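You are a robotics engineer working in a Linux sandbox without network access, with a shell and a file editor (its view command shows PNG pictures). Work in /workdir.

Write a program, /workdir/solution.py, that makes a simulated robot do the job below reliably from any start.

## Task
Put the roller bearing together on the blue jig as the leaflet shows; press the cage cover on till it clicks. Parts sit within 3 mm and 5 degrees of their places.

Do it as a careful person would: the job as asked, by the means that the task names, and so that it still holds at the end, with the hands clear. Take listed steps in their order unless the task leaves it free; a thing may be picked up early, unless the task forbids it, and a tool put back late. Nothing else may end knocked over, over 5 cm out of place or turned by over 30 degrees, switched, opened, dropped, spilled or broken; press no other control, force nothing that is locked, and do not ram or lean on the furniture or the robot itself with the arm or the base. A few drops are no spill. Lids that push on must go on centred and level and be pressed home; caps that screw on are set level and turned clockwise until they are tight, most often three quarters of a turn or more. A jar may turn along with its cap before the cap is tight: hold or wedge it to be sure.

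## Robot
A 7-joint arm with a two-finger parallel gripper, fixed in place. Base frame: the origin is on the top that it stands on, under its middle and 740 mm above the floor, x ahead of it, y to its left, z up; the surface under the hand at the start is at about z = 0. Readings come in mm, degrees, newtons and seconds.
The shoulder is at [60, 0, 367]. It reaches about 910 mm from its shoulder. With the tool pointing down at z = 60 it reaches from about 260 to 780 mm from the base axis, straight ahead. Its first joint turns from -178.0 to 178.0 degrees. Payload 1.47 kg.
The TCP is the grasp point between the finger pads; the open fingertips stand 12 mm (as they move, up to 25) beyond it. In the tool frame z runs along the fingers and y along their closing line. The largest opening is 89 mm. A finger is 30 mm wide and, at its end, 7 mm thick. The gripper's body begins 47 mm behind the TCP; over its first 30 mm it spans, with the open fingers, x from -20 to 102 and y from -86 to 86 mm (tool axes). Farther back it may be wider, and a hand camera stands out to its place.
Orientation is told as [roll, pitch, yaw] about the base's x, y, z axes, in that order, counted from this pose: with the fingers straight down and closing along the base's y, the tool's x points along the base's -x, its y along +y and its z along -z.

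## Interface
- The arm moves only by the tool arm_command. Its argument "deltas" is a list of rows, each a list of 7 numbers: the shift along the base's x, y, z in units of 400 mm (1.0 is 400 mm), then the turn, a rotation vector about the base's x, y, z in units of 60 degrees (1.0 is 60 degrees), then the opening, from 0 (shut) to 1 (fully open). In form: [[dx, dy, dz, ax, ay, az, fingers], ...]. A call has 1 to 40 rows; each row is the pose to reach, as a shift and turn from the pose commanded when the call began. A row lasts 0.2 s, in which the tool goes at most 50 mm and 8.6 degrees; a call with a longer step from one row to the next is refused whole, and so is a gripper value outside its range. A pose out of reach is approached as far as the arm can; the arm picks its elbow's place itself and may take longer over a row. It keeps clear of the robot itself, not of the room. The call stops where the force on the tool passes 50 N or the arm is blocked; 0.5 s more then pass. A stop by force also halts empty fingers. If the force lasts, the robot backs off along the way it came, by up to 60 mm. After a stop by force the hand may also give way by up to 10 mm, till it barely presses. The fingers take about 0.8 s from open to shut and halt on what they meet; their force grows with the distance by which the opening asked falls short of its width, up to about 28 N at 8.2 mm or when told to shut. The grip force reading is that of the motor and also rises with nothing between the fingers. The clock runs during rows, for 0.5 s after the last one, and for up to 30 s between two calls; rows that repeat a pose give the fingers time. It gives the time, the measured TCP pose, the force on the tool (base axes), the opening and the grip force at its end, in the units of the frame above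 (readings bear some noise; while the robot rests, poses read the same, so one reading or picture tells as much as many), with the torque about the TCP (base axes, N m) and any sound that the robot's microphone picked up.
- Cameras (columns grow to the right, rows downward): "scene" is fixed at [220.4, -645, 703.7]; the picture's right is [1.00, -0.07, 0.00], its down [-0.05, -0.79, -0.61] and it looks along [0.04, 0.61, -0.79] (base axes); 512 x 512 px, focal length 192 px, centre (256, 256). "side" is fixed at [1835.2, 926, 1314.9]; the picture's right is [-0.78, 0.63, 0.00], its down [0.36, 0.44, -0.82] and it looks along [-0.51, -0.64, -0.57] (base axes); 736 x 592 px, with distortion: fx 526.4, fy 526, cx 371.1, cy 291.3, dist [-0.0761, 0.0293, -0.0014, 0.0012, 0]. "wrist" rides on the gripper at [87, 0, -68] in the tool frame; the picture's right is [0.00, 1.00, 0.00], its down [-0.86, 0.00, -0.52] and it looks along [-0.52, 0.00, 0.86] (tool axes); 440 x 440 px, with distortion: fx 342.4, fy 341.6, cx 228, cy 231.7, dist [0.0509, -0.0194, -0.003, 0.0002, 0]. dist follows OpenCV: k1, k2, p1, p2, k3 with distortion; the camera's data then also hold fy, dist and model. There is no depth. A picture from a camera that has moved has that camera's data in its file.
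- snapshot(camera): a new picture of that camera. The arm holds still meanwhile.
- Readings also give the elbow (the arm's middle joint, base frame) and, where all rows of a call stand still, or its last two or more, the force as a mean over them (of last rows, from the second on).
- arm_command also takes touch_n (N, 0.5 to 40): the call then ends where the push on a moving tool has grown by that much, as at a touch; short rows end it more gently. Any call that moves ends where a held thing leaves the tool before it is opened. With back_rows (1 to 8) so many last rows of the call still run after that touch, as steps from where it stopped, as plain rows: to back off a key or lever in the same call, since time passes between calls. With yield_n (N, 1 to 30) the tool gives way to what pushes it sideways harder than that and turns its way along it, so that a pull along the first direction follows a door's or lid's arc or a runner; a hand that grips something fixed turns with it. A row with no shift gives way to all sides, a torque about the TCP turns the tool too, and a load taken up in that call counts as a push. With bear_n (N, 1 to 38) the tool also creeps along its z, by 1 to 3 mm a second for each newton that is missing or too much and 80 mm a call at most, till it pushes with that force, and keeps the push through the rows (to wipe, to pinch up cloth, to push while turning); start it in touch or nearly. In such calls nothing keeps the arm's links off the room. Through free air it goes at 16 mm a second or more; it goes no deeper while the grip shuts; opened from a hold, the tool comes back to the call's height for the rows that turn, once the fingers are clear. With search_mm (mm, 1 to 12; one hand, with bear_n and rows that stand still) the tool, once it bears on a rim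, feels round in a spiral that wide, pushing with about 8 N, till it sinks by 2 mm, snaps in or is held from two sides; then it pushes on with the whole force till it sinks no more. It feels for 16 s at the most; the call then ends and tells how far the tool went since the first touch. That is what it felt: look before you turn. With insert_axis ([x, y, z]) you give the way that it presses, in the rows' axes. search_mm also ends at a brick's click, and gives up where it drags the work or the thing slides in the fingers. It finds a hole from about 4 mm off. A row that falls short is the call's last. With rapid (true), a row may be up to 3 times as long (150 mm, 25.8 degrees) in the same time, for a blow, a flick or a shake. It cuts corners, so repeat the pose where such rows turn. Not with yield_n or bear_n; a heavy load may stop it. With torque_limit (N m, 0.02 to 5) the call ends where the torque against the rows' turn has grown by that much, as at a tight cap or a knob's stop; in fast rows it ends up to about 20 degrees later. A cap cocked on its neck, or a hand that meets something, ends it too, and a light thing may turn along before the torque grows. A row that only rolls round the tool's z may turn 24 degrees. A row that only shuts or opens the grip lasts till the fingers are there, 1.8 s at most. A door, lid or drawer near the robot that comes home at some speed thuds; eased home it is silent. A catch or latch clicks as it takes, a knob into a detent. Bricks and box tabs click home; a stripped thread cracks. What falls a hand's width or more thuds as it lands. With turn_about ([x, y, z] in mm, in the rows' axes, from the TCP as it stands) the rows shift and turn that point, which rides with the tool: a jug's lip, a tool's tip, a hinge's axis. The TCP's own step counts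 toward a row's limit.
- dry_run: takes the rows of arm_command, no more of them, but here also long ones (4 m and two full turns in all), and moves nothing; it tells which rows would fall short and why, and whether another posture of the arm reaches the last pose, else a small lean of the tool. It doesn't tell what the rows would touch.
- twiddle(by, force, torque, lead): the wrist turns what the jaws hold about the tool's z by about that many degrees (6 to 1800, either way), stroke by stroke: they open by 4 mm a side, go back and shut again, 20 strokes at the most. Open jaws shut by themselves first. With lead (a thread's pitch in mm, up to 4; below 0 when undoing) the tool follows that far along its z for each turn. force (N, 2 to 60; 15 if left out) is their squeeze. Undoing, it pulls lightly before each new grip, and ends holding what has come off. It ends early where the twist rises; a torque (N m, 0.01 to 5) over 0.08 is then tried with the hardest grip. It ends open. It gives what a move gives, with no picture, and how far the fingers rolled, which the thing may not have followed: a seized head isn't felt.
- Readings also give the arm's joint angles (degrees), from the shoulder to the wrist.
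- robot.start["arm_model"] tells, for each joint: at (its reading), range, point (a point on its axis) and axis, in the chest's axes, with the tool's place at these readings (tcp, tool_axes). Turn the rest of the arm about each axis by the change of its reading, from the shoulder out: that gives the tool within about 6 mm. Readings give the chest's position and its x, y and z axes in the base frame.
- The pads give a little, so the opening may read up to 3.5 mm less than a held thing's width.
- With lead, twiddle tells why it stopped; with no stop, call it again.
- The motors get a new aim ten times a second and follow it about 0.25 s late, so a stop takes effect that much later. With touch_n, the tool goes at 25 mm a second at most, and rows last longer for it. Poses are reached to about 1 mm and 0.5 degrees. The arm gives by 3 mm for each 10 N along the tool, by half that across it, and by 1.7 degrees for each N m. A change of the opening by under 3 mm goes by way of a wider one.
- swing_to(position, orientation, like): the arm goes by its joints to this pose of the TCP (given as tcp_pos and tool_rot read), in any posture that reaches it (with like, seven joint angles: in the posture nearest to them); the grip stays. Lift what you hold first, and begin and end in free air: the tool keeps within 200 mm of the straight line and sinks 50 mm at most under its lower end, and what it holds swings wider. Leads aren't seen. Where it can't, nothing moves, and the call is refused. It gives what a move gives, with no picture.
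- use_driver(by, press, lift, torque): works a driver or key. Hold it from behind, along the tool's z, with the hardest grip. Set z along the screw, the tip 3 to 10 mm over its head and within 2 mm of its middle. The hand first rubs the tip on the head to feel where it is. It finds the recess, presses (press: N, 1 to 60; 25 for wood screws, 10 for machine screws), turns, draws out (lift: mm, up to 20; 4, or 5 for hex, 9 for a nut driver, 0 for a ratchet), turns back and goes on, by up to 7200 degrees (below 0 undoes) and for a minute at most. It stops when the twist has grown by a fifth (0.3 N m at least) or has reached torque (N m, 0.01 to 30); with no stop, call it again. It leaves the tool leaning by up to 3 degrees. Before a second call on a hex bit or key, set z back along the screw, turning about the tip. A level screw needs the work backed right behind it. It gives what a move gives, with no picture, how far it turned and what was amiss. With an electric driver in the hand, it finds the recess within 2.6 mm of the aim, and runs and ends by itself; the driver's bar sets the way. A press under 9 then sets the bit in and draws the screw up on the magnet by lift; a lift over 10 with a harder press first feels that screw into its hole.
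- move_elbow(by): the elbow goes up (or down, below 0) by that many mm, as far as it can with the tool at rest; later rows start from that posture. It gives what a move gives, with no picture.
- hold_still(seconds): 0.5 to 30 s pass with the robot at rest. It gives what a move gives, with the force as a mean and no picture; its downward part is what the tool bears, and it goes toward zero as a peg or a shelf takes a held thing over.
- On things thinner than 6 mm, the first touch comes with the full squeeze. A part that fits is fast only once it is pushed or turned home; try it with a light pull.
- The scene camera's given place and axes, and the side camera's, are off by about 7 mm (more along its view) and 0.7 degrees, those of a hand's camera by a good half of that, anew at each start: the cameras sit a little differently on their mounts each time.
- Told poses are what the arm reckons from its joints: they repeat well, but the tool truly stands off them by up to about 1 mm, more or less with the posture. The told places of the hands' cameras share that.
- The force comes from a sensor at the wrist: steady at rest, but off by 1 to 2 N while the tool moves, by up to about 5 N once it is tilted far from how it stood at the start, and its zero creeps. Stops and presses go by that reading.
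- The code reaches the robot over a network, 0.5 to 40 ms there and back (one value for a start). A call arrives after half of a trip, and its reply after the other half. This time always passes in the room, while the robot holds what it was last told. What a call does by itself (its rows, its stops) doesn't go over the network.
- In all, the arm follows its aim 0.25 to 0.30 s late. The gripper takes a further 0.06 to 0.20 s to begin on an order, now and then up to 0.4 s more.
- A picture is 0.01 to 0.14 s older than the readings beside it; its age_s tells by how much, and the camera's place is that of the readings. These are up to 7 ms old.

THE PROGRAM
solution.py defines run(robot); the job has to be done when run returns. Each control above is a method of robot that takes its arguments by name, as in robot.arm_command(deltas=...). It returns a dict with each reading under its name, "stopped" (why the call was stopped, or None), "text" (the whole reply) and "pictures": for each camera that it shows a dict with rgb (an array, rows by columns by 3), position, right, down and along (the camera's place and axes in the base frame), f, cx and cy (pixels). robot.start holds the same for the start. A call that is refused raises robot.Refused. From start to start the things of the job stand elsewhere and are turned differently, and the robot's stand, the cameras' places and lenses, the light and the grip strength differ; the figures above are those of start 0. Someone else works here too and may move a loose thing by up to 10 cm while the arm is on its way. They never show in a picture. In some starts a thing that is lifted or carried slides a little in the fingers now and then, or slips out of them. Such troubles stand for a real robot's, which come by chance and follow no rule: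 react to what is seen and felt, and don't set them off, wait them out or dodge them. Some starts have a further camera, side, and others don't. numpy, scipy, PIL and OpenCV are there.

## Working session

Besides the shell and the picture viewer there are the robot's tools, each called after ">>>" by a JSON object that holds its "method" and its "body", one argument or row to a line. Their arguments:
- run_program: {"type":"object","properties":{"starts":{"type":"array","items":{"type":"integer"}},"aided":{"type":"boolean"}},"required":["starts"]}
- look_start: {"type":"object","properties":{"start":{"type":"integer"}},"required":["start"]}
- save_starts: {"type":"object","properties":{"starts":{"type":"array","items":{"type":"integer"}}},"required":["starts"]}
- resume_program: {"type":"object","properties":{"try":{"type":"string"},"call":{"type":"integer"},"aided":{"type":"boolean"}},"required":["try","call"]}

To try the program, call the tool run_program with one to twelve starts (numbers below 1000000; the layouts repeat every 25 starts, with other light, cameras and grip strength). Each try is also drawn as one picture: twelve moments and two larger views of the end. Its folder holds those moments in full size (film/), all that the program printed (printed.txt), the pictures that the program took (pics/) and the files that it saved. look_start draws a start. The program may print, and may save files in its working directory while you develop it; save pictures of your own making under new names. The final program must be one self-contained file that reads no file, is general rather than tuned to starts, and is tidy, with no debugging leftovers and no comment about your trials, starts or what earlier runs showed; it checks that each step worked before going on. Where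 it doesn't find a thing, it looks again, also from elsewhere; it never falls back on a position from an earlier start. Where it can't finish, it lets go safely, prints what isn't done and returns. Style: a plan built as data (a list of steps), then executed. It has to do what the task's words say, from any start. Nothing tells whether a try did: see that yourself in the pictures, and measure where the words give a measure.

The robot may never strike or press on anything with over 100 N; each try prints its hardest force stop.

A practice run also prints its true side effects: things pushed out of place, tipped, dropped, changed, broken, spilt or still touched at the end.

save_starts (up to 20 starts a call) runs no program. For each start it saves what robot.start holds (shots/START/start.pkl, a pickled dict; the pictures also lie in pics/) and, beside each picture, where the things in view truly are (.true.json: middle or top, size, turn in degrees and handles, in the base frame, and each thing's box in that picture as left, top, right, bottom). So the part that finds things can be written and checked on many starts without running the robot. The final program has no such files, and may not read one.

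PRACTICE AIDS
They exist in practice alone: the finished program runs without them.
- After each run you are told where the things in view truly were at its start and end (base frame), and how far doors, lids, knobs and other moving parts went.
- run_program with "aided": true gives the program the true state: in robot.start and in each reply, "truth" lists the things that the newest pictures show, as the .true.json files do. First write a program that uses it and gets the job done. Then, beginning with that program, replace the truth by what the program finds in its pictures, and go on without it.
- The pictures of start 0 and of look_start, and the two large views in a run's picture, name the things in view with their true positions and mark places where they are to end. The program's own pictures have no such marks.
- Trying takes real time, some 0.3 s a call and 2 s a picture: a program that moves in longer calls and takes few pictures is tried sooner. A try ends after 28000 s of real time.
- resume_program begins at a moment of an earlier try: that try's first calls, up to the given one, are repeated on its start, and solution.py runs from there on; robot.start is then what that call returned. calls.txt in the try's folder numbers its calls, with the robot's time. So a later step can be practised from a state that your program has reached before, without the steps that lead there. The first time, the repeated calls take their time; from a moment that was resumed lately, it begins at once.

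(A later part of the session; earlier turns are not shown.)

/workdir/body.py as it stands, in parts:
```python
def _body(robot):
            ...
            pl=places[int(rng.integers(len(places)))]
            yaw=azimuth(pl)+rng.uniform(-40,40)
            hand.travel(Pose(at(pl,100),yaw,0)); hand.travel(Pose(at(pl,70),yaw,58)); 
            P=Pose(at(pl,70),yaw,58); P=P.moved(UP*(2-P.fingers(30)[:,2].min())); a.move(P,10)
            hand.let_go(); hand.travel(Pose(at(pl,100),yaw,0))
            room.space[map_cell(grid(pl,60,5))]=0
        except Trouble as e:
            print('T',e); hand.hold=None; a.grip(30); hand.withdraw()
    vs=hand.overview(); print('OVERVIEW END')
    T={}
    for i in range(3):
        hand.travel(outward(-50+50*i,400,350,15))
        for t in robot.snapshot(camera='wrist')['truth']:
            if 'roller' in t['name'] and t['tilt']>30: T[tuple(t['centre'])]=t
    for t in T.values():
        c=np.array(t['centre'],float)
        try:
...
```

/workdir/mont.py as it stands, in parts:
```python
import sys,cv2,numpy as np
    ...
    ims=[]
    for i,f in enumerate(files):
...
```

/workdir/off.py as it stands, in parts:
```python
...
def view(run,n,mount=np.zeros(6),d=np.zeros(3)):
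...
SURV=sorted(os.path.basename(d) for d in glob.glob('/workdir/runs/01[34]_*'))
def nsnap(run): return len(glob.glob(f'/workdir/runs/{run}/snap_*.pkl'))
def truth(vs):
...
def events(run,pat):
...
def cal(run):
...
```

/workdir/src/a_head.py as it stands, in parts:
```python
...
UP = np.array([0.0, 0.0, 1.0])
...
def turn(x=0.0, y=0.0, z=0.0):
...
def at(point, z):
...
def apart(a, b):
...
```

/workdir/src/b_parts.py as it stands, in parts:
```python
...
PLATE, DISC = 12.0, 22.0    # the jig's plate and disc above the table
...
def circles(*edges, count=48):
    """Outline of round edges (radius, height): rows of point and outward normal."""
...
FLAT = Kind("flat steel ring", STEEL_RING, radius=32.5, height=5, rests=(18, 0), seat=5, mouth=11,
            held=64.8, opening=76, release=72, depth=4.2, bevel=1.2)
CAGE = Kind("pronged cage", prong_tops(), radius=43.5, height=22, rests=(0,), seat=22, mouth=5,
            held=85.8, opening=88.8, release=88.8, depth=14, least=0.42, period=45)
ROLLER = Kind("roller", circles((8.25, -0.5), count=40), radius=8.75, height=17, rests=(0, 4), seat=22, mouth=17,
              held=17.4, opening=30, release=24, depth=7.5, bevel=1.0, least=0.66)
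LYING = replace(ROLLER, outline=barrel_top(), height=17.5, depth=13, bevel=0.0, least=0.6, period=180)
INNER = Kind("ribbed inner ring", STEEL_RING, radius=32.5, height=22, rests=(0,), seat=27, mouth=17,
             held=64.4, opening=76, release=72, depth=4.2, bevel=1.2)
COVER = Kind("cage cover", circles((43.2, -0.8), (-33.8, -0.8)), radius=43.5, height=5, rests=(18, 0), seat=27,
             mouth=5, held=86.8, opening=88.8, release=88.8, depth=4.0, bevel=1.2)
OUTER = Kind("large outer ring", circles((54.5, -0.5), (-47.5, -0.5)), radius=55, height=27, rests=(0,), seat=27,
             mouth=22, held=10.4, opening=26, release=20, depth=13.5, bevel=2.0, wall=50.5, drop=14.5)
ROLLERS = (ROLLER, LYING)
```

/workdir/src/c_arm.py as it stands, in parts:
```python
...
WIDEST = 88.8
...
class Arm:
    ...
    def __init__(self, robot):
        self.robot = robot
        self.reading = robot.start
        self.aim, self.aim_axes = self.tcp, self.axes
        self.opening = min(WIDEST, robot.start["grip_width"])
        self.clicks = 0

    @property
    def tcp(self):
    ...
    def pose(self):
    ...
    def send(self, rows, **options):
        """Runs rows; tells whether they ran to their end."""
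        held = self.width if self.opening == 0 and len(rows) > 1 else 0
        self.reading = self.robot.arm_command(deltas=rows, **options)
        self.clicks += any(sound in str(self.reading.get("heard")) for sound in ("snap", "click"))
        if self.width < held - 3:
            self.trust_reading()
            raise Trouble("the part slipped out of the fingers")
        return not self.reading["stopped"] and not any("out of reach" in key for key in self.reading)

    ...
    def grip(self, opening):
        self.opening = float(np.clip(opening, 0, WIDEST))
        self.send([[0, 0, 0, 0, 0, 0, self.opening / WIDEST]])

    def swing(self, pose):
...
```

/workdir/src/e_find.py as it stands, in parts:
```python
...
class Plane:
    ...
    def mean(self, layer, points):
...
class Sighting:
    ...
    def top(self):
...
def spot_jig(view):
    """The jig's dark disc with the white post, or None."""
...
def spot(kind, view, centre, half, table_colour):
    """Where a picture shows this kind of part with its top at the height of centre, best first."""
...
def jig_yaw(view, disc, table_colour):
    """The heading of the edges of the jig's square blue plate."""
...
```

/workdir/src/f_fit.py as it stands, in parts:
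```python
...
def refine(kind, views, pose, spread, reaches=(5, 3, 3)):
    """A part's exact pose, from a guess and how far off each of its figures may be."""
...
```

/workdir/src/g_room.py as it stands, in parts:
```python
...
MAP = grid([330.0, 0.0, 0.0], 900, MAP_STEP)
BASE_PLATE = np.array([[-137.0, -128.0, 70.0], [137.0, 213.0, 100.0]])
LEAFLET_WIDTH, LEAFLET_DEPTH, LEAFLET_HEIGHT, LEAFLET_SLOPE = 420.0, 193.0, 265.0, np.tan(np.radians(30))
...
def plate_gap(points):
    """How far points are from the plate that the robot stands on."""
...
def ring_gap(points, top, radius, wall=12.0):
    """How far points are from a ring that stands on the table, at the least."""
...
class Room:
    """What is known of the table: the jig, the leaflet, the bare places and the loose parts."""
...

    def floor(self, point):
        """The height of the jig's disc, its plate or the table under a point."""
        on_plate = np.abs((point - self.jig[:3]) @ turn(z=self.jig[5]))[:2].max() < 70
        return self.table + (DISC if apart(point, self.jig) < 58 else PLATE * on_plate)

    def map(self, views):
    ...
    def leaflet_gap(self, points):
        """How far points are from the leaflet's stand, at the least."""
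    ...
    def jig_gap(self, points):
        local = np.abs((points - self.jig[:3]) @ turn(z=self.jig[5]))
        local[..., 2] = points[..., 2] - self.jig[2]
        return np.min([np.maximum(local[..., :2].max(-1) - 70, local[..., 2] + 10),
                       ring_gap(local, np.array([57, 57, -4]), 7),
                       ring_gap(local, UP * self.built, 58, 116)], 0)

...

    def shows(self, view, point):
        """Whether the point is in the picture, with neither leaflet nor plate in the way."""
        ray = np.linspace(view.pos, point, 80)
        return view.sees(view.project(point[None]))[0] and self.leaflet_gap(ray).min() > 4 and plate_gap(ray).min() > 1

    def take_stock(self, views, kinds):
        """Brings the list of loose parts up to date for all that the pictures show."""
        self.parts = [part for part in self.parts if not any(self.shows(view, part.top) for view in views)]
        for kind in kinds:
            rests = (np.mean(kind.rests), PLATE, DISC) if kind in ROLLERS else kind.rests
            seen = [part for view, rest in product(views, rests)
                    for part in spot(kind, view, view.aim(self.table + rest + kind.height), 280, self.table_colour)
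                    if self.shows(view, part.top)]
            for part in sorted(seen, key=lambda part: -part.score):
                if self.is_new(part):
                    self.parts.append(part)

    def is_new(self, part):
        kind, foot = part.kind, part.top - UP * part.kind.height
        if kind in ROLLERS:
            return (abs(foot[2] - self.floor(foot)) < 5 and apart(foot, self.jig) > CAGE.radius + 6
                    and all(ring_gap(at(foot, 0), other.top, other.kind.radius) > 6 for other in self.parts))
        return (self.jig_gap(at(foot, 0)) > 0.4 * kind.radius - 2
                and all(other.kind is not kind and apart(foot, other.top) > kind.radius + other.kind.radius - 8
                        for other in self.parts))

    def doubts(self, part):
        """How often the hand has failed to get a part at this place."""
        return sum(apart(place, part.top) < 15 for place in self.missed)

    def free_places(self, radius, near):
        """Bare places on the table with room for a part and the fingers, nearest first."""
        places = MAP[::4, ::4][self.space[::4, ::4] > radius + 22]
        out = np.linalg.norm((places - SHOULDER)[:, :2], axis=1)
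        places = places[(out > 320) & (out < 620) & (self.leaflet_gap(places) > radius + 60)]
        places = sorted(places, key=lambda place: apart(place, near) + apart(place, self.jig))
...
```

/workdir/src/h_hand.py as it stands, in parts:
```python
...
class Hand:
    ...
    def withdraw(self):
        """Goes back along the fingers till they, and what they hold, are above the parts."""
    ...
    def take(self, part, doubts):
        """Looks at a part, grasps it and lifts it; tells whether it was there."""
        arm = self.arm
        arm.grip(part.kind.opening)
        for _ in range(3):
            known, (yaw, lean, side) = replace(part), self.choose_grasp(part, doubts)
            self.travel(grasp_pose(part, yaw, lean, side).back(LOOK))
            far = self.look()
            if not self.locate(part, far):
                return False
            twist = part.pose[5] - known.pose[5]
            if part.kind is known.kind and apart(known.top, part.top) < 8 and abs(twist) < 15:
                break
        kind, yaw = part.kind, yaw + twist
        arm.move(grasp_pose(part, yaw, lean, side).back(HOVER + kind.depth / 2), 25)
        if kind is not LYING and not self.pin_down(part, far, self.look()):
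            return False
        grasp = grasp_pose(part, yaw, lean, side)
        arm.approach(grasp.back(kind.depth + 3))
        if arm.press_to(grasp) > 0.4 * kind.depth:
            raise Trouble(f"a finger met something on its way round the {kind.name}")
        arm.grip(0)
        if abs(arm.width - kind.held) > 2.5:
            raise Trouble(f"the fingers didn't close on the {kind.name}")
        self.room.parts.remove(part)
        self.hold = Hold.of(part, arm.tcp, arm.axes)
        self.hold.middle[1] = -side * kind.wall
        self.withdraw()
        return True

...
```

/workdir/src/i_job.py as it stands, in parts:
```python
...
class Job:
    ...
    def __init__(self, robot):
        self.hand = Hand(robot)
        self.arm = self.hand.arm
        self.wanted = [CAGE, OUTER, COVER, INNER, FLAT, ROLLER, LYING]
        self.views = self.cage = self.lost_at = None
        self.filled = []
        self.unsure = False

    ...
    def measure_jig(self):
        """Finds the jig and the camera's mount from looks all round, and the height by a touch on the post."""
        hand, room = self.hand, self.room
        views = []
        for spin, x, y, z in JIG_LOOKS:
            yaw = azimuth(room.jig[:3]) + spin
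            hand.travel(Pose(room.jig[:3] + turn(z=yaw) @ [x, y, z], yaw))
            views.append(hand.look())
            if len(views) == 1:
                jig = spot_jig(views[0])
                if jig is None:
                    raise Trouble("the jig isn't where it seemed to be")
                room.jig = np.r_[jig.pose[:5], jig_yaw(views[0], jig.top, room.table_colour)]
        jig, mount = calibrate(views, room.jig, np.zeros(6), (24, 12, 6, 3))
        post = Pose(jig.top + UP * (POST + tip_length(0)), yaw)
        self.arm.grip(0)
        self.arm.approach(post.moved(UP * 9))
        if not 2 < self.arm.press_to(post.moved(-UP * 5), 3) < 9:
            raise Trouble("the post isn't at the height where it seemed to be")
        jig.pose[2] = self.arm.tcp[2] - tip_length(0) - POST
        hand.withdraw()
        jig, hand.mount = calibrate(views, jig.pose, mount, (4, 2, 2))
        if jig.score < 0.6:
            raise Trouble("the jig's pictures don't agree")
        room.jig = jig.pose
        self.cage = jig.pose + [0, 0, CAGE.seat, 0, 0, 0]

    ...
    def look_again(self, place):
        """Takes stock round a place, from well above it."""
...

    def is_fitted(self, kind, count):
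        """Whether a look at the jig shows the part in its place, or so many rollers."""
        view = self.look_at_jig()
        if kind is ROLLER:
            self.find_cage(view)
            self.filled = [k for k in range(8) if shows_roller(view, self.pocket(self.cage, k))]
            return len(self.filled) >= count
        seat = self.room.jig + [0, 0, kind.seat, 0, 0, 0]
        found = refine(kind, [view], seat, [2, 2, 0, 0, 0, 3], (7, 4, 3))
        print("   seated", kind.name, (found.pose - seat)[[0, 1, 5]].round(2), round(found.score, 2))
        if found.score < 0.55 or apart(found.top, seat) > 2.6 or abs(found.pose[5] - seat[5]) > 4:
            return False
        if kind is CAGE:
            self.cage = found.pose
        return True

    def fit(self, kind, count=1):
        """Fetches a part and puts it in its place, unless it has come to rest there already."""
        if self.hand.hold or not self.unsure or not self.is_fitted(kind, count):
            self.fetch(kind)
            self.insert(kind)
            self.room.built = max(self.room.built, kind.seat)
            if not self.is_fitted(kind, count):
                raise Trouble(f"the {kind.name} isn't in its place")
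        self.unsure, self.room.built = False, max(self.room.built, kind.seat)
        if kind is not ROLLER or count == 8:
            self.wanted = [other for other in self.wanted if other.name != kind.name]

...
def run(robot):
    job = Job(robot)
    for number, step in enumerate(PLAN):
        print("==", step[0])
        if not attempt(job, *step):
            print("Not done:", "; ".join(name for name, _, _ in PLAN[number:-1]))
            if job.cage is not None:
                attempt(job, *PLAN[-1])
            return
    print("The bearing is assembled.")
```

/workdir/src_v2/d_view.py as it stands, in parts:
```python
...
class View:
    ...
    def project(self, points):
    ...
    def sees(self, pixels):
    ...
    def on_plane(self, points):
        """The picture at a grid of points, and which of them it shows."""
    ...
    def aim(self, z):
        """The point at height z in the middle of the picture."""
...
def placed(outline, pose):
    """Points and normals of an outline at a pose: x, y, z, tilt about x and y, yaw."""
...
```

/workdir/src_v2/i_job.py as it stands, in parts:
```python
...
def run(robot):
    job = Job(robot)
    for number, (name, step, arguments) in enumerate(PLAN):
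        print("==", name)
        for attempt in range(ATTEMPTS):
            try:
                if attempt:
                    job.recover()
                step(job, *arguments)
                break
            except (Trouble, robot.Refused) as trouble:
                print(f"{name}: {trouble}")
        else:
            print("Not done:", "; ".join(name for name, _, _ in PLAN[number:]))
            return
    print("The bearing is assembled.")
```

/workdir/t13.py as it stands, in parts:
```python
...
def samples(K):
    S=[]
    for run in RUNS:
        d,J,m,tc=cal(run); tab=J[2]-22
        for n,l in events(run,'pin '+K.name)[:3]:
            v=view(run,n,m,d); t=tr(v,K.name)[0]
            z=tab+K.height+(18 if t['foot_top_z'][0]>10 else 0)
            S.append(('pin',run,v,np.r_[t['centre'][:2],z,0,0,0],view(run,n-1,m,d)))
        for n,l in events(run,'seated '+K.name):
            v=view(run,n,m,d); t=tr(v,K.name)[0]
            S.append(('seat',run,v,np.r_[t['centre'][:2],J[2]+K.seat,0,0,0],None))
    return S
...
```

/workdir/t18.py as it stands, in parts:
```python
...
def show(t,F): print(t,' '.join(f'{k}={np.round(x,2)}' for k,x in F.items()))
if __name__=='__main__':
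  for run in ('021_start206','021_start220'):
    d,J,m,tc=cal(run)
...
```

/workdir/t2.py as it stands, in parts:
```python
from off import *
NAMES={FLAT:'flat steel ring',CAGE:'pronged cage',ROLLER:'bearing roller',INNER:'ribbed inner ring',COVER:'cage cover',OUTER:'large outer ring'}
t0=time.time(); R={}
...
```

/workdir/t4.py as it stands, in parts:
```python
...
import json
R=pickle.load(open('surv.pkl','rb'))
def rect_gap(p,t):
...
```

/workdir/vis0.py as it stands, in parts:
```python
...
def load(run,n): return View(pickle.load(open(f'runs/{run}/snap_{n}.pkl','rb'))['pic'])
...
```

```bash
cd /workdir; python - <<'E'
def sub(f,a,b):
    s=open('src/'+f).read(); assert s.count(a)==1,(f,a,s.count(a)); open('src/'+f,'w').write(s.replace(a,b))
sub('c_arm.py','''        held = self.width if self.opening == 0 and len(rows) > 1 else 0
''','')
sub('c_arm.py','''        if self.width < held - 3:
''','''        if self.width < self.held - 3:
            self.held = 0.0
''')
sub('c_arm.py','        self.clicks = 0\n','        self.held, self.clicks = 0.0, 0\n')
sub('c_arm.py','''        self.opening = float(np.clip(opening, 0, WIDEST))
        self.send([[0, 0, 0, 0, 0, 0, self.opening / WIDEST]])
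''','''        self.opening, self.held = float(np.clip(opening, 0, WIDEST)), 0.0
        self.send([[0, 0, 0, 0, 0, 0, self.opening / WIDEST]])
        self.held = self.width if opening == 0 else 0.0
''')
sub('i_job.py','PLAN[number:-1]','PLAN[number:]')
E
cat > t20.py <<'E'
from off import *
K={k.name:k for k in (FLAT,CAGE,INNER,COVER,OUTER)}
def sc(kind,v,J):
    seat=J+[0,0,kind.seat,0,0,0]
    f=refine(kind,[v],seat,[2,2,0,0,0,3],(7,4,3))
    r={FLAT:26,INNER:26,COVER:38.5,OUTER:51,CAGE:38}[kind]
    face,sh=v.on_plane(placed(circles((r,0)),f.pose)[0][None]); face=face[0][sh[0]>0]
    return f'{f.score:.2f} off {apart(f.top,seat):.1f} std {face.std(0).sum():.2f} L {np.median(face[:,0]):.2f} col {np.median(face[:,1:]-tc,0)}'
out={k:[[],[]] for k in K}
for run in ('017_start0','017_start3','017_start5','017_start17','017_start1','017_start6'):
    d,J,m,tc=cal(run)
    ev=events(run,r'^   (seated|cage)'); prev=22
    for n,l in ev:
        v=view(run,n,m,d)
        if v.tcp[2]<140: continue
        if l.startswith('seated'):
            name=[k for k in K if k in l][0]
            out[name][0].append(sc(K[name],v,J)); out[name][1].append(sc(K[name],view(run,prev,m,d),J))
        prev=n
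for k,(a,b) in out.items():
    print(k)
    for x,y in zip(a,b): print('  ',x,' | before ',y)
E
python t20.py
```

```text
flat steel ring
   0.91 off 0.3 std 0.11 L 2.29 col [0.31 0.17]  | before  0.56 off 0.3 std 0.07 L 2.13 col [0.31 0.19]
   0.86 off 0.2 std 0.08 L 2.40 col [0.34 0.16]  | before  0.54 off 0.8 std 0.06 L 2.21 col [0.33 0.18]
   0.89 off 0.1 std 0.09 L 2.40 col [0.34 0.16]  | before  0.51 off 0.3 std 0.09 L 2.23 col [0.34 0.19]
   0.88 off 0.2 std 0.05 L 2.31 col [0.33 0.16]  | before  0.53 off 0.4 std 0.09 L 2.20 col [0.33 0.17]
   0.90 off 0.4 std 0.06 L 2.36 col [0.33 0.17]  | before  0.55 off 0.7 std 0.06 L 2.09 col [0.32 0.2 ]
   0.92 off 0.5 std 0.09 L 2.35 col [0.34 0.17]  | before  0.51 off 0.5 std 0.06 L 2.11 col [0.34 0.19]
pronged cage
   0.90 off 1.0 std 0.46 L 2.13 col [ 0.51 -0.46]  | before  0.19 off 0.9 std 0.05 L 2.21 col [0.31 0.19]
   0.94 off 0.6 std 0.46 L 2.25 col [ 0.54 -0.48]  | before  0.21 off 0.4 std 0.04 L 2.20 col [0.33 0.19]
   0.92 off 0.4 std 0.45 L 2.26 col [ 0.55 -0.47]  | before  0.06 off 3.1 std 0.05 L 2.31 col [0.34 0.19]
   0.88 off 1.1 std 0.48 L 2.21 col [ 0.53 -0.46]  | before  0.19 off 0.5 std 0.07 L 2.21 col [0.33 0.18]
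   0.89 off 0.8 std 0.46 L 2.21 col [ 0.52 -0.45]  | before  0.12 off 0.9 std 0.04 L 2.19 col [0.32 0.2 ]
   0.95 off 0.9 std 0.45 L 2.21 col [ 0.54 -0.47]  | before  0.14 off 2.9 std 0.04 L 2.16 col [0.34 0.19]
ribbed inner ring
   0.97 off 0.4 std 0.12 L 2.33 col [0.31 0.17]  | before  0.70 off 1.1 std 0.49 L 2.07 col [0.32 0.15]
   0.98 off 0.6 std 0.07 L 2.44 col [0.34 0.16]  | before  0.51 off 0.7 std 0.30 L 2.24 col [0.34 0.15]
   0.98 off 0.2 std 0.09 L 2.41 col [0.35 0.17]  | before  0.50 off 0.5 std 0.39 L 2.16 col [0.35 0.15]
   0.98 off 0.6 std 0.06 L 2.37 col [0.33 0.16]  | before  0.58 off 0.9 std 0.32 L 2.06 col [0.33 0.15]
   0.99 off 0.1 std 0.06 L 2.38 col [0.33 0.17]  | before  0.45 off 0.8 std 0.33 L 2.18 col [0.34 0.16]
cage cover
   0.93 off 1.0 std 0.12 L 2.22 col [ 0.5  -0.47]  | before  0.71 off 0.4 std 0.47 L 2.27 col [0.36 0.06]
   1.00 off 1.1 std 0.04 L 2.36 col [ 0.54 -0.49]  | before  0.70 off 1.2 std 0.48 L 2.34 col [0.38 0.01]
   0.97 off 0.5 std 0.06 L 2.31 col [ 0.54 -0.48]  | before  0.71 off 0.6 std 0.51 L 2.31 col [0.41 0.01]
   0.99 off 0.3 std 0.07 L 2.29 col [ 0.53 -0.48]  | before  0.67 off 0.3 std 0.47 L 2.32 col [0.39 0.01]
large outer ring
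   1.00 off 1.5 std 0.12 L 2.26 col [0.31 0.17]  | before  0.63 off 1.5 std 0.66 L 2.16 col [-0.02  0.27]
   0.97 off 1.3 std 0.04 L 2.48 col [0.34 0.16]  | before  0.54 off 1.0 std 0.62 L 2.30 col [-0.28  0.52]
   0.98 off 1.4 std 0.06 L 2.44 col [0.34 0.17]  | before  0.43 off 1.1 std 0.75 L 2.30 col [-0.1   0.39]
   0.92 off 0.5 std 0.09 L 2.38 col [0.33 0.16]  | before  0.52 off 0.5 std 0.70 L 2.24 col [-0.11  0.42]
```

```bash
cd /workdir; python - <<'E'
def sub(f,a,b):
    s=open('src/'+f).read(); assert s.count(a)==1,(f,a,s.count(a)); open('src/'+f,'w').write(s.replace(a,b))
sub('i_job.py','def is_fitted(self, kind, count):','def is_fitted(self, kind, count, least):')
sub('i_job.py','if found.score < 0.55 or apart(found.top, seat) > 2.6','if found.score < least or apart(found.top, seat) > 2.6')
sub('i_job.py','or not self.is_fitted(kind, count):\n            self.fetch','or not self.is_fitted(kind, count, 0.78):\n            self.fetch')
sub('i_job.py','if not self.is_fitted(kind, count):\n                raise','if not self.is_fitted(kind, count, 0.62):\n                raise')
E
cat > t9.py <<'E'
from off import *
R=pickle.load(open('surv.pkl','rb'))
NAMES={CAGE:'pronged cage',OUTER:'large outer ring',COVER:'cage cover',INNER:'ribbed inner ring',FLAT:'flat steel ring',ROLLER:'bearing roller',LYING:'bearing roller'}
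def report(room,T):
    miss=[(t['name'],t['centre'],t['tilt']) for t in T if t['name'] in NAMES.values() and not any(NAMES[p.kind]==t['name'] and apart(p.top,t['centre'])<14 and abs(p.top[2]-t['foot_top_z'][1])<6 for p in room.parts)]
    false=[(p.kind.name+'L'*(p.kind is LYING),p.top.round().tolist(),round(float(p.score),2)) for p in room.parts if not any(NAMES[p.kind]==t['name'] and apart(p.top,t['centre'])<14 for t in T)]
    ly=[('L' if p.kind is LYING else 'U',round(float(p.score),2)) for p in room.parts if any(t['tilt']>45 and apart(p.top,t['centre'])<14 for t in T)]
    return f'n{len(room.parts)} miss {miss} false {false} {ly or ""}'
if __name__=='__main__':
  for run in SURV[int(sys.argv[1])::2]:
    vs=[view(run,n) for n in range(1,nsnap(run)+1)]; J,tc,S,T=R[run]; t0=time.time()
    seen=[(jig, v) for v in vs for jig in [spot_jig(v)] if jig]
    jig, v = max(seen, key=lambda pair: pair[0].score - apart(pair[0].top, pair[1].aim(DISC)) / 2000)
    room=Room(np.r_[jig.pose[:5],jig_yaw(v,jig.top,tc)],tc); room.map(vs); t1=time.time()
    room.take_stock(vs,list(NAMES))
    print(run[-3:],report(room,T),f"free {[len(room.free_places(r,J)) for r in (9,55)]} {t1-t0:.0f}+{time.time()-t1:.0f}s",flush=True)
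E
(OMP_NUM_THREADS=1 python t9.py 0 > o0.txt 2>&1 &  OMP_NUM_THREADS=1 python t9.py 1 > o1.txt 2>&1; wait); cat o0.txt o1.txt | sort
```

```text
Still running in the background as job /tmp/bash_jobs.1000/5a9b39dcb60e (pid 6007).
```

```bash
cd /workdir; cat o0.txt o1.txt | sort | cut -c1-330
```

```text
100 n17 miss [] false [('roller', [499.0, 46.0, 29.0], 0.86), ('roller', [586.0, 130.0, 29.0], 0.83), ('roller', [418.0, 130.0, 29.0], 0.79), ('roller', [500.0, 210.0, 29.0], 0.73)]  free [328, 117] 3+49s
101 n16 miss [] false [('roller', [391.0, -183.0, 19.0], 0.82), ('roller', [508.0, -182.0, 19.0], 0.81), ('roller', [505.0, -299.0, 29.0], 0.72)]  free [278, 112] 3+52s
102 n19 miss [] false [('roller', [521.0, 197.0, 29.0], 0.77), ('roller', [612.0, 110.0, 29.0], 0.77), ('roller', [525.0, 30.0, 29.0], 0.75), ('roller', [437.0, 115.0, 29.0], 0.75), ('roller', [451.0, 124.0, 29.0], 0.71)]  free [314, 101] 3+52s
103 n17 miss [] false [('roller', [462.0, 269.0, 19.0], 0.86), ('roller', [459.0, 152.0, 19.0], 0.86), ('roller', [346.0, 273.0, 19.0], 0.81), ('roller', [342.0, 154.0, 19.0], 0.8)]  free [349, 126] 3+50s
104 n17 miss [] false [('roller', [519.0, 100.0, 19.0], 0.81), ('roller', [439.0, 180.0, 19.0], 0.79), ('roller', [520.0, 261.0, 19.0], 0.76), ('roller', [602.0, 179.0, 19.0], 0.75)]  free [288, 100] 3+55s
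105 n19 miss [] false [('roller', [484.0, 126.0, 29.0], 0.87), ('roller', [398.0, 217.0, 29.0], 0.85), ('roller', [479.0, 300.0, 29.0], 0.83), ('roller', [495.0, 136.0, 29.0], 0.81), ('roller', [411.0, 227.0, 29.0], 0.77), ('roller', [562.0, 215.0, 29.0], 0.75)]  free [271, 107] 3+55s
106 n17 miss [] false [('roller', [507.0, 320.0, 19.0], 0.84), ('roller', [507.0, 202.0, 19.0], 0.83), ('roller', [393.0, 204.0, 19.0], 0.8), ('roller', [392.0, 318.0, 19.0], 0.78)]  free [364, 192] 3+50s
107 n17 miss [] false [('roller', [561.0, -130.0, 19.0], 0.83), ('roller', [444.0, -129.0, 19.0], 0.81), ('roller', [559.0, -247.0, 19.0], 0.78), ('roller', [443.0, -249.0, 19.0], 0.77)]  free [256, 108] 4+50s
108 n17 miss [] false [('roller', [493.0, 163.0, 29.0], 0.86), ('roller', [579.0, 75.0, 29.0], 0.85), ('roller', [496.0, -6.0, 29.0], 0.85), ('roller', [412.0, 82.0, 29.0], 0.82)]  free [330, 117] 3+54s
109 n15 miss [('bearing roller', [88.0, 778.0, 9.0], 0), ('bearing roller', [132.0, 643.0, 9.0], 0)] false [('roller', [326.0, 512.0, 29.0], 0.86), ('roller', [201.0, 514.0, 29.0], 0.8), ('roller', [326.0, 398.0, 29.0], 0.79), ('roller', [209.0, 398.0, 29.0], 0.77)]  free [354, 141] 3+54s
110 n17 miss [] false [('roller', [348.0, 135.0, 29.0], 0.8), ('roller', [429.0, 227.0, 29.0], 0.78), ('roller', [263.0, 223.0, 29.0], 0.77), ('roller', [342.0, 304.0, 29.0], 0.77)]  free [235, 49] 4+55s
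111 n17 miss [] false [('roller', [562.0, 64.0, 19.0], 0.87), ('roller', [642.0, 146.0, 19.0], 0.84), ('roller', [480.0, 146.0, 19.0], 0.81), ('roller', [562.0, 230.0, 19.0], 0.78)]  free [279, 79] 4+55s
112 n16 miss [] false [('roller', [315.0, -290.0, 19.0], 0.78), ('roller', [201.0, -400.0, 19.0], 0.68)]  free [328, 143] 3+53s
113 n20 miss [] false [('roller', [479.0, 238.0, 29.0], 0.8), ('roller', [496.0, 232.0, 29.0], 0.77), ('roller', [574.0, 154.0, 29.0], 0.76), ('roller', [407.0, 151.0, 29.0], 0.75), ('roller', [489.0, 61.0, 29.0], 0.74), ('roller', [497.0, 74.0, 29.0], 0.7)]  free [315, 121] 3+52s
114 n17 miss [] false [('roller', [519.0, -133.0, 19.0], 0.82), ('roller', [437.0, -219.0, 19.0], 0.77), ('roller', [348.0, -139.0, 19.0], 0.77), ('roller', [431.0, -50.0, 29.0], 0.74)]  free [357, 133] 4+57s
115 n18 miss [] false [('roller', [435.0, 112.0, 29.0], 0.77), ('roller', [606.0, 115.0, 29.0], 0.77), ('roller', [527.0, 193.0, 29.0], 0.76), ('roller', [520.0, 36.0, 29.0], 0.76), ('roller', [515.0, 19.0, 29.0], 0.7)]  free [339, 125] 4+56s
116 n19 miss [] false [('roller', [145.0, 552.0, 29.0], 0.84), ('roller', [273.0, 554.0, 29.0], 0.83), ('roller', [273.0, 444.0, 29.0], 0.8), ('roller', [154.0, 439.0, 29.0], 0.76), ('roller', [257.0, 555.0, 29.0], 0.71), ('roller', [257.0, 441.0, 29.0], 0.7)]  free [341, 118] 4+58s
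117 n19 miss [] false [('roller', [565.0, 230.0, 29.0], 0.8), ('roller', [479.0, 149.0, 29.0], 0.78), ('roller', [645.0, 151.0, 29.0], 0.75), ('roller', [559.0, 60.0, 29.0], 0.74), ('roller', [637.0, 138.0, 29.0], 0.67)]  free [329, 141] 4+58s
118 n17 miss [] false [('roller', [428.0, -14.0, 19.0], 0.88), ('roller', [507.0, 65.0, 19.0], 0.85), ('roller', [427.0, 145.0, 19.0], 0.82), ('roller', [345.0, 65.0, 19.0], 0.81)]  free [357, 131] 4+56s
119 n16 miss [] false [('roller', [531.0, 104.0, 29.0], 0.84), ('roller', [435.0, 195.0, 19.0], 0.74), ('roller', [601.0, 188.0, 19.0], 0.74)]  free [272, 93] 4+57s
120 n17 miss [] false [('roller', [433.0, -23.0, 19.0], 0.86), ('roller', [516.0, 62.0, 19.0], 0.85), ('roller', [437.0, 148.0, 19.0], 0.83), ('roller', [355.0, 62.0, 19.0], 0.79)]  free [343, 113] 4+53s
121 n17 miss [] false [('roller', [509.0, -187.0, 19.0], 0.87), ('roller', [394.0, -186.0, 19.0], 0.85), ('roller', [507.0, -303.0, 19.0], 0.84), ('roller', [200.0, -8.0, 19.0], 0.76)]  free [312, 112] 4+53s
122 n17 miss [] false [('roller', [530.0, 200.0, 29.0], 0.81), ('roller', [446.0, 117.0, 29.0], 0.8), ('roller', [529.0, 30.0, 29.0], 0.77), ('roller', [612.0, 111.0, 29.0], 0.76)]  free [328, 148] 3+49s
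123 n18 miss [] false [('roller', [564.0, 165.0, 29.0], 0.85), ('roller', [480.0, 85.0, 29.0], 0.85), ('roller', [644.0, 84.0, 29.0], 0.82), ('roller', [566.0, -4.0, 29.0], 0.79), ('roller', [481.0, 67.0, 29.0], 0.67)]  free [252, 95] 3+50s
```

```bash
cd /workdir; python - <<'E'
s=open('src/g_room.py').read()
a=s.index('    def take_stock'); b=s.index('    def doubts')
s=s[:a]+'''    def take_stock(self, views, kinds):
        """Brings the list of loose parts up to date for all that the pictures show."""
        self.parts = [part for part in self.parts if not any(self.shows(view, part.top) for view in views)]
        for kind in kinds:
            seen = [part for view in views for centre, half in self.search_areas(kind, view)
                    for part in spot(kind, view, centre + UP * kind.height, half, self.table_colour)
                    if self.shows(view, part.top)]
            for part in sorted(seen, key=lambda part: -part.score):
                if self.is_new(part):
                    self.parts.append(part)

    def search_areas(self, kind, view):
        """The levels on which a picture may show a part, as squares; a roller may have fallen on the jig."""
        if kind not in ROLLERS:
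            return [(view.aim(self.table + rest), 280) for rest in kind.rests]
        ledges = [(at(self.jig, self.table + level), 80) for level in (PLATE, DISC) if self.shows(view, self.jig[:3])]
        return [(view.aim(self.table + np.mean(kind.rests)), 280)] + ledges

    def is_new(self, part):
        """Whether a sighting is neither a listed part, nor a fitted one, nor a bolt of the jig."""
        kind, foot = part.kind, part.top - UP * part.kind.height
        if kind in ROLLERS:
            return (abs(foot[2] - self.floor(foot)) < 5 and apart(foot, self.jig) > CAGE.radius + 6
                    and apart(np.abs(self.on_jig(foot)), BOLT) > 22
                    and all(ring_gap(at(foot, 0), other.top, other.kind.radius) > 6 for other in self.parts))
        return (self.jig_gap(at(foot, 0)) > 0.4 * kind.radius - 2
                and all(other.kind is not kind and apart(foot, other.top) > kind.radius + other.kind.radius - 8
                        for other in self.parts))

'''+s[b:]
s=s.replace('''    def floor(self, point):''','''    def on_jig(self, points):
        """Points in the frame of the jig's disc."""
        return (points - self.jig[:3]) @ turn(z=self.jig[5])

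    def floor(self, point):''')
s=s.replace("np.abs((point - self.jig[:3]) @ turn(z=self.jig[5]))[:2].max() < 70","np.abs(self.on_jig(point)[:2]).max() < 70")
s=s.replace('''        local = np.abs((points - self.jig[:3]) @ turn(z=self.jig[5]))
        local[..., 2] = points[..., 2] - self.jig[2]
''','''        local = self.on_jig(points)
        local[..., :2] = np.abs(local[..., :2])
''')
s=s.replace("ring_gap(local, np.array([57, 57, -4]), 7)","ring_gap(local, BOLT, 7)")
s=s.replace("BASE_PLATE =","BOLT = np.array([57.0, 57.0, -4.0])     # the top of one of the jig's four, from its disc\nBASE_PLATE =")
open('src/g_room.py','w').write(s)
s=open('src/i_job.py').read()
s=s.replace("self.wanted = [CAGE, OUTER, COVER, INNER, FLAT, ROLLER, LYING]","self.wanted = [CAGE, OUTER, COVER, INNER, FLAT, ROLLER, LYING]")
open('src/i_job.py','w').write(s)
E
cat > t21.py <<'E'
from t9 import *
for run,lo in (('020_start9',1),('021_start206',None),('021_start220',None)):
    d,J,m,tc=cal(run)
    room=Room(J,tc); room.map([view(run,n,m,d) for n in range(1,22)])
    if lo is None: lo=events(run,'OVERVIEW END')[0][0]-20
    vs=[view(run,n,m,d) for n in range(lo,lo+21)]; t=time.time()
    room.take_stock(vs,list(NAMES)); print(run,report(room,truth(vs)),round(time.time()-t))
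    last=None
    for n,l in events(run,'PAIR'):
        if l==last: continue
        last=l; v=view(run,n-2,m,d); room.parts=[]; room.take_stock([v],list(NAMES)); print('   ',n-2,report(room,[t for t in truth([v]) if room.shows(v,np.array(t['centre']))]))
E
python t21.py
```

```text
020_start9 n13 miss [] false []  22
021_start206 n13 miss [] false [] [('U', 0.74), ('U', 0.74), ('U', 0.74), ('U', 0.68), ('L', 0.75)] 23
    68 n5 miss [] false [] [('L', 0.77), ('L', 0.73), ('L', 0.72)]
    73 n5 miss [('large outer ring', [676.0, 377.0, 14.0], 0)] false [] [('U', 0.67), ('L', 0.72)]
    78 n4 miss [] false [] [('U', 0.71), ('L', 0.75)]
    83 n3 miss [] false [] [('U', 0.78), ('L', 0.74)]
021_start220 n13 miss [] false [] [('U', 0.76), ('U', 0.72), ('U', 0.72), ('L', 0.74), ('L', 0.66)] 23
    68 n2 miss [('large outer ring', [360.0, -337.0, 14.0], 0)] false [] [('U', 0.7), ('U', 0.66)]
    73 n4 miss [] false [] [('U', 0.68), ('L', 0.72)]
    78 n4 miss [] false [] [('U', 0.75)]
    83 n5 miss [] false [] [('U', 0.71), ('L', 0.76), ('L', 0.67)]
    88 n5 miss [] false [] [('U', 0.7), ('L', 0.75), ('L', 0.61)]
```

```bash
cd /workdir; python - <<'E'
def sub(f,a,b):
    s=open('src/'+f).read(); assert s.count(a)==1,(f,a,s.count(a)); open('src/'+f,'w').write(s.replace(a,b))
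sub('g_room.py','''    def shows(self, view, point):
        """Whether the point is in the picture, with neither leaflet nor plate in the way."""
        ray = np.linspace(view.pos, point, 80)
        return view.sees(view.project(point[None]))[0] and self.leaflet_gap(ray).min() > 4 and plate_gap(ray).min() > 1
''','''    def shows(self, view, point, radius=0.0):
        """Whether all round a point is in the picture, with neither leaflet nor plate in the way."""
        ray = np.linspace(view.pos, point, 80)
        return (view.sees(view.project(point + circles((radius, 0), count=8)[:, :3])).all()
                and self.leaflet_gap(ray).min() > 4 and plate_gap(ray).min() > 1)
''')
sub('g_room.py','''        self.parts = [part for part in self.parts if not any(self.shows(view, part.top) for view in views)]
''','''        self.parts = [part for part in self.parts
                      if not any(self.shows(view, part.top, part.kind.radius) for view in views)]
''')
sub('i_job.py','''                    hand.withdraw()
                    self.look_again(part.top)
''','''                    room.parts.remove(part)
                    hand.withdraw()
                    self.look_again(part.top)
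''')
E
./mk.sh
```

```text
1305 solution.py
```

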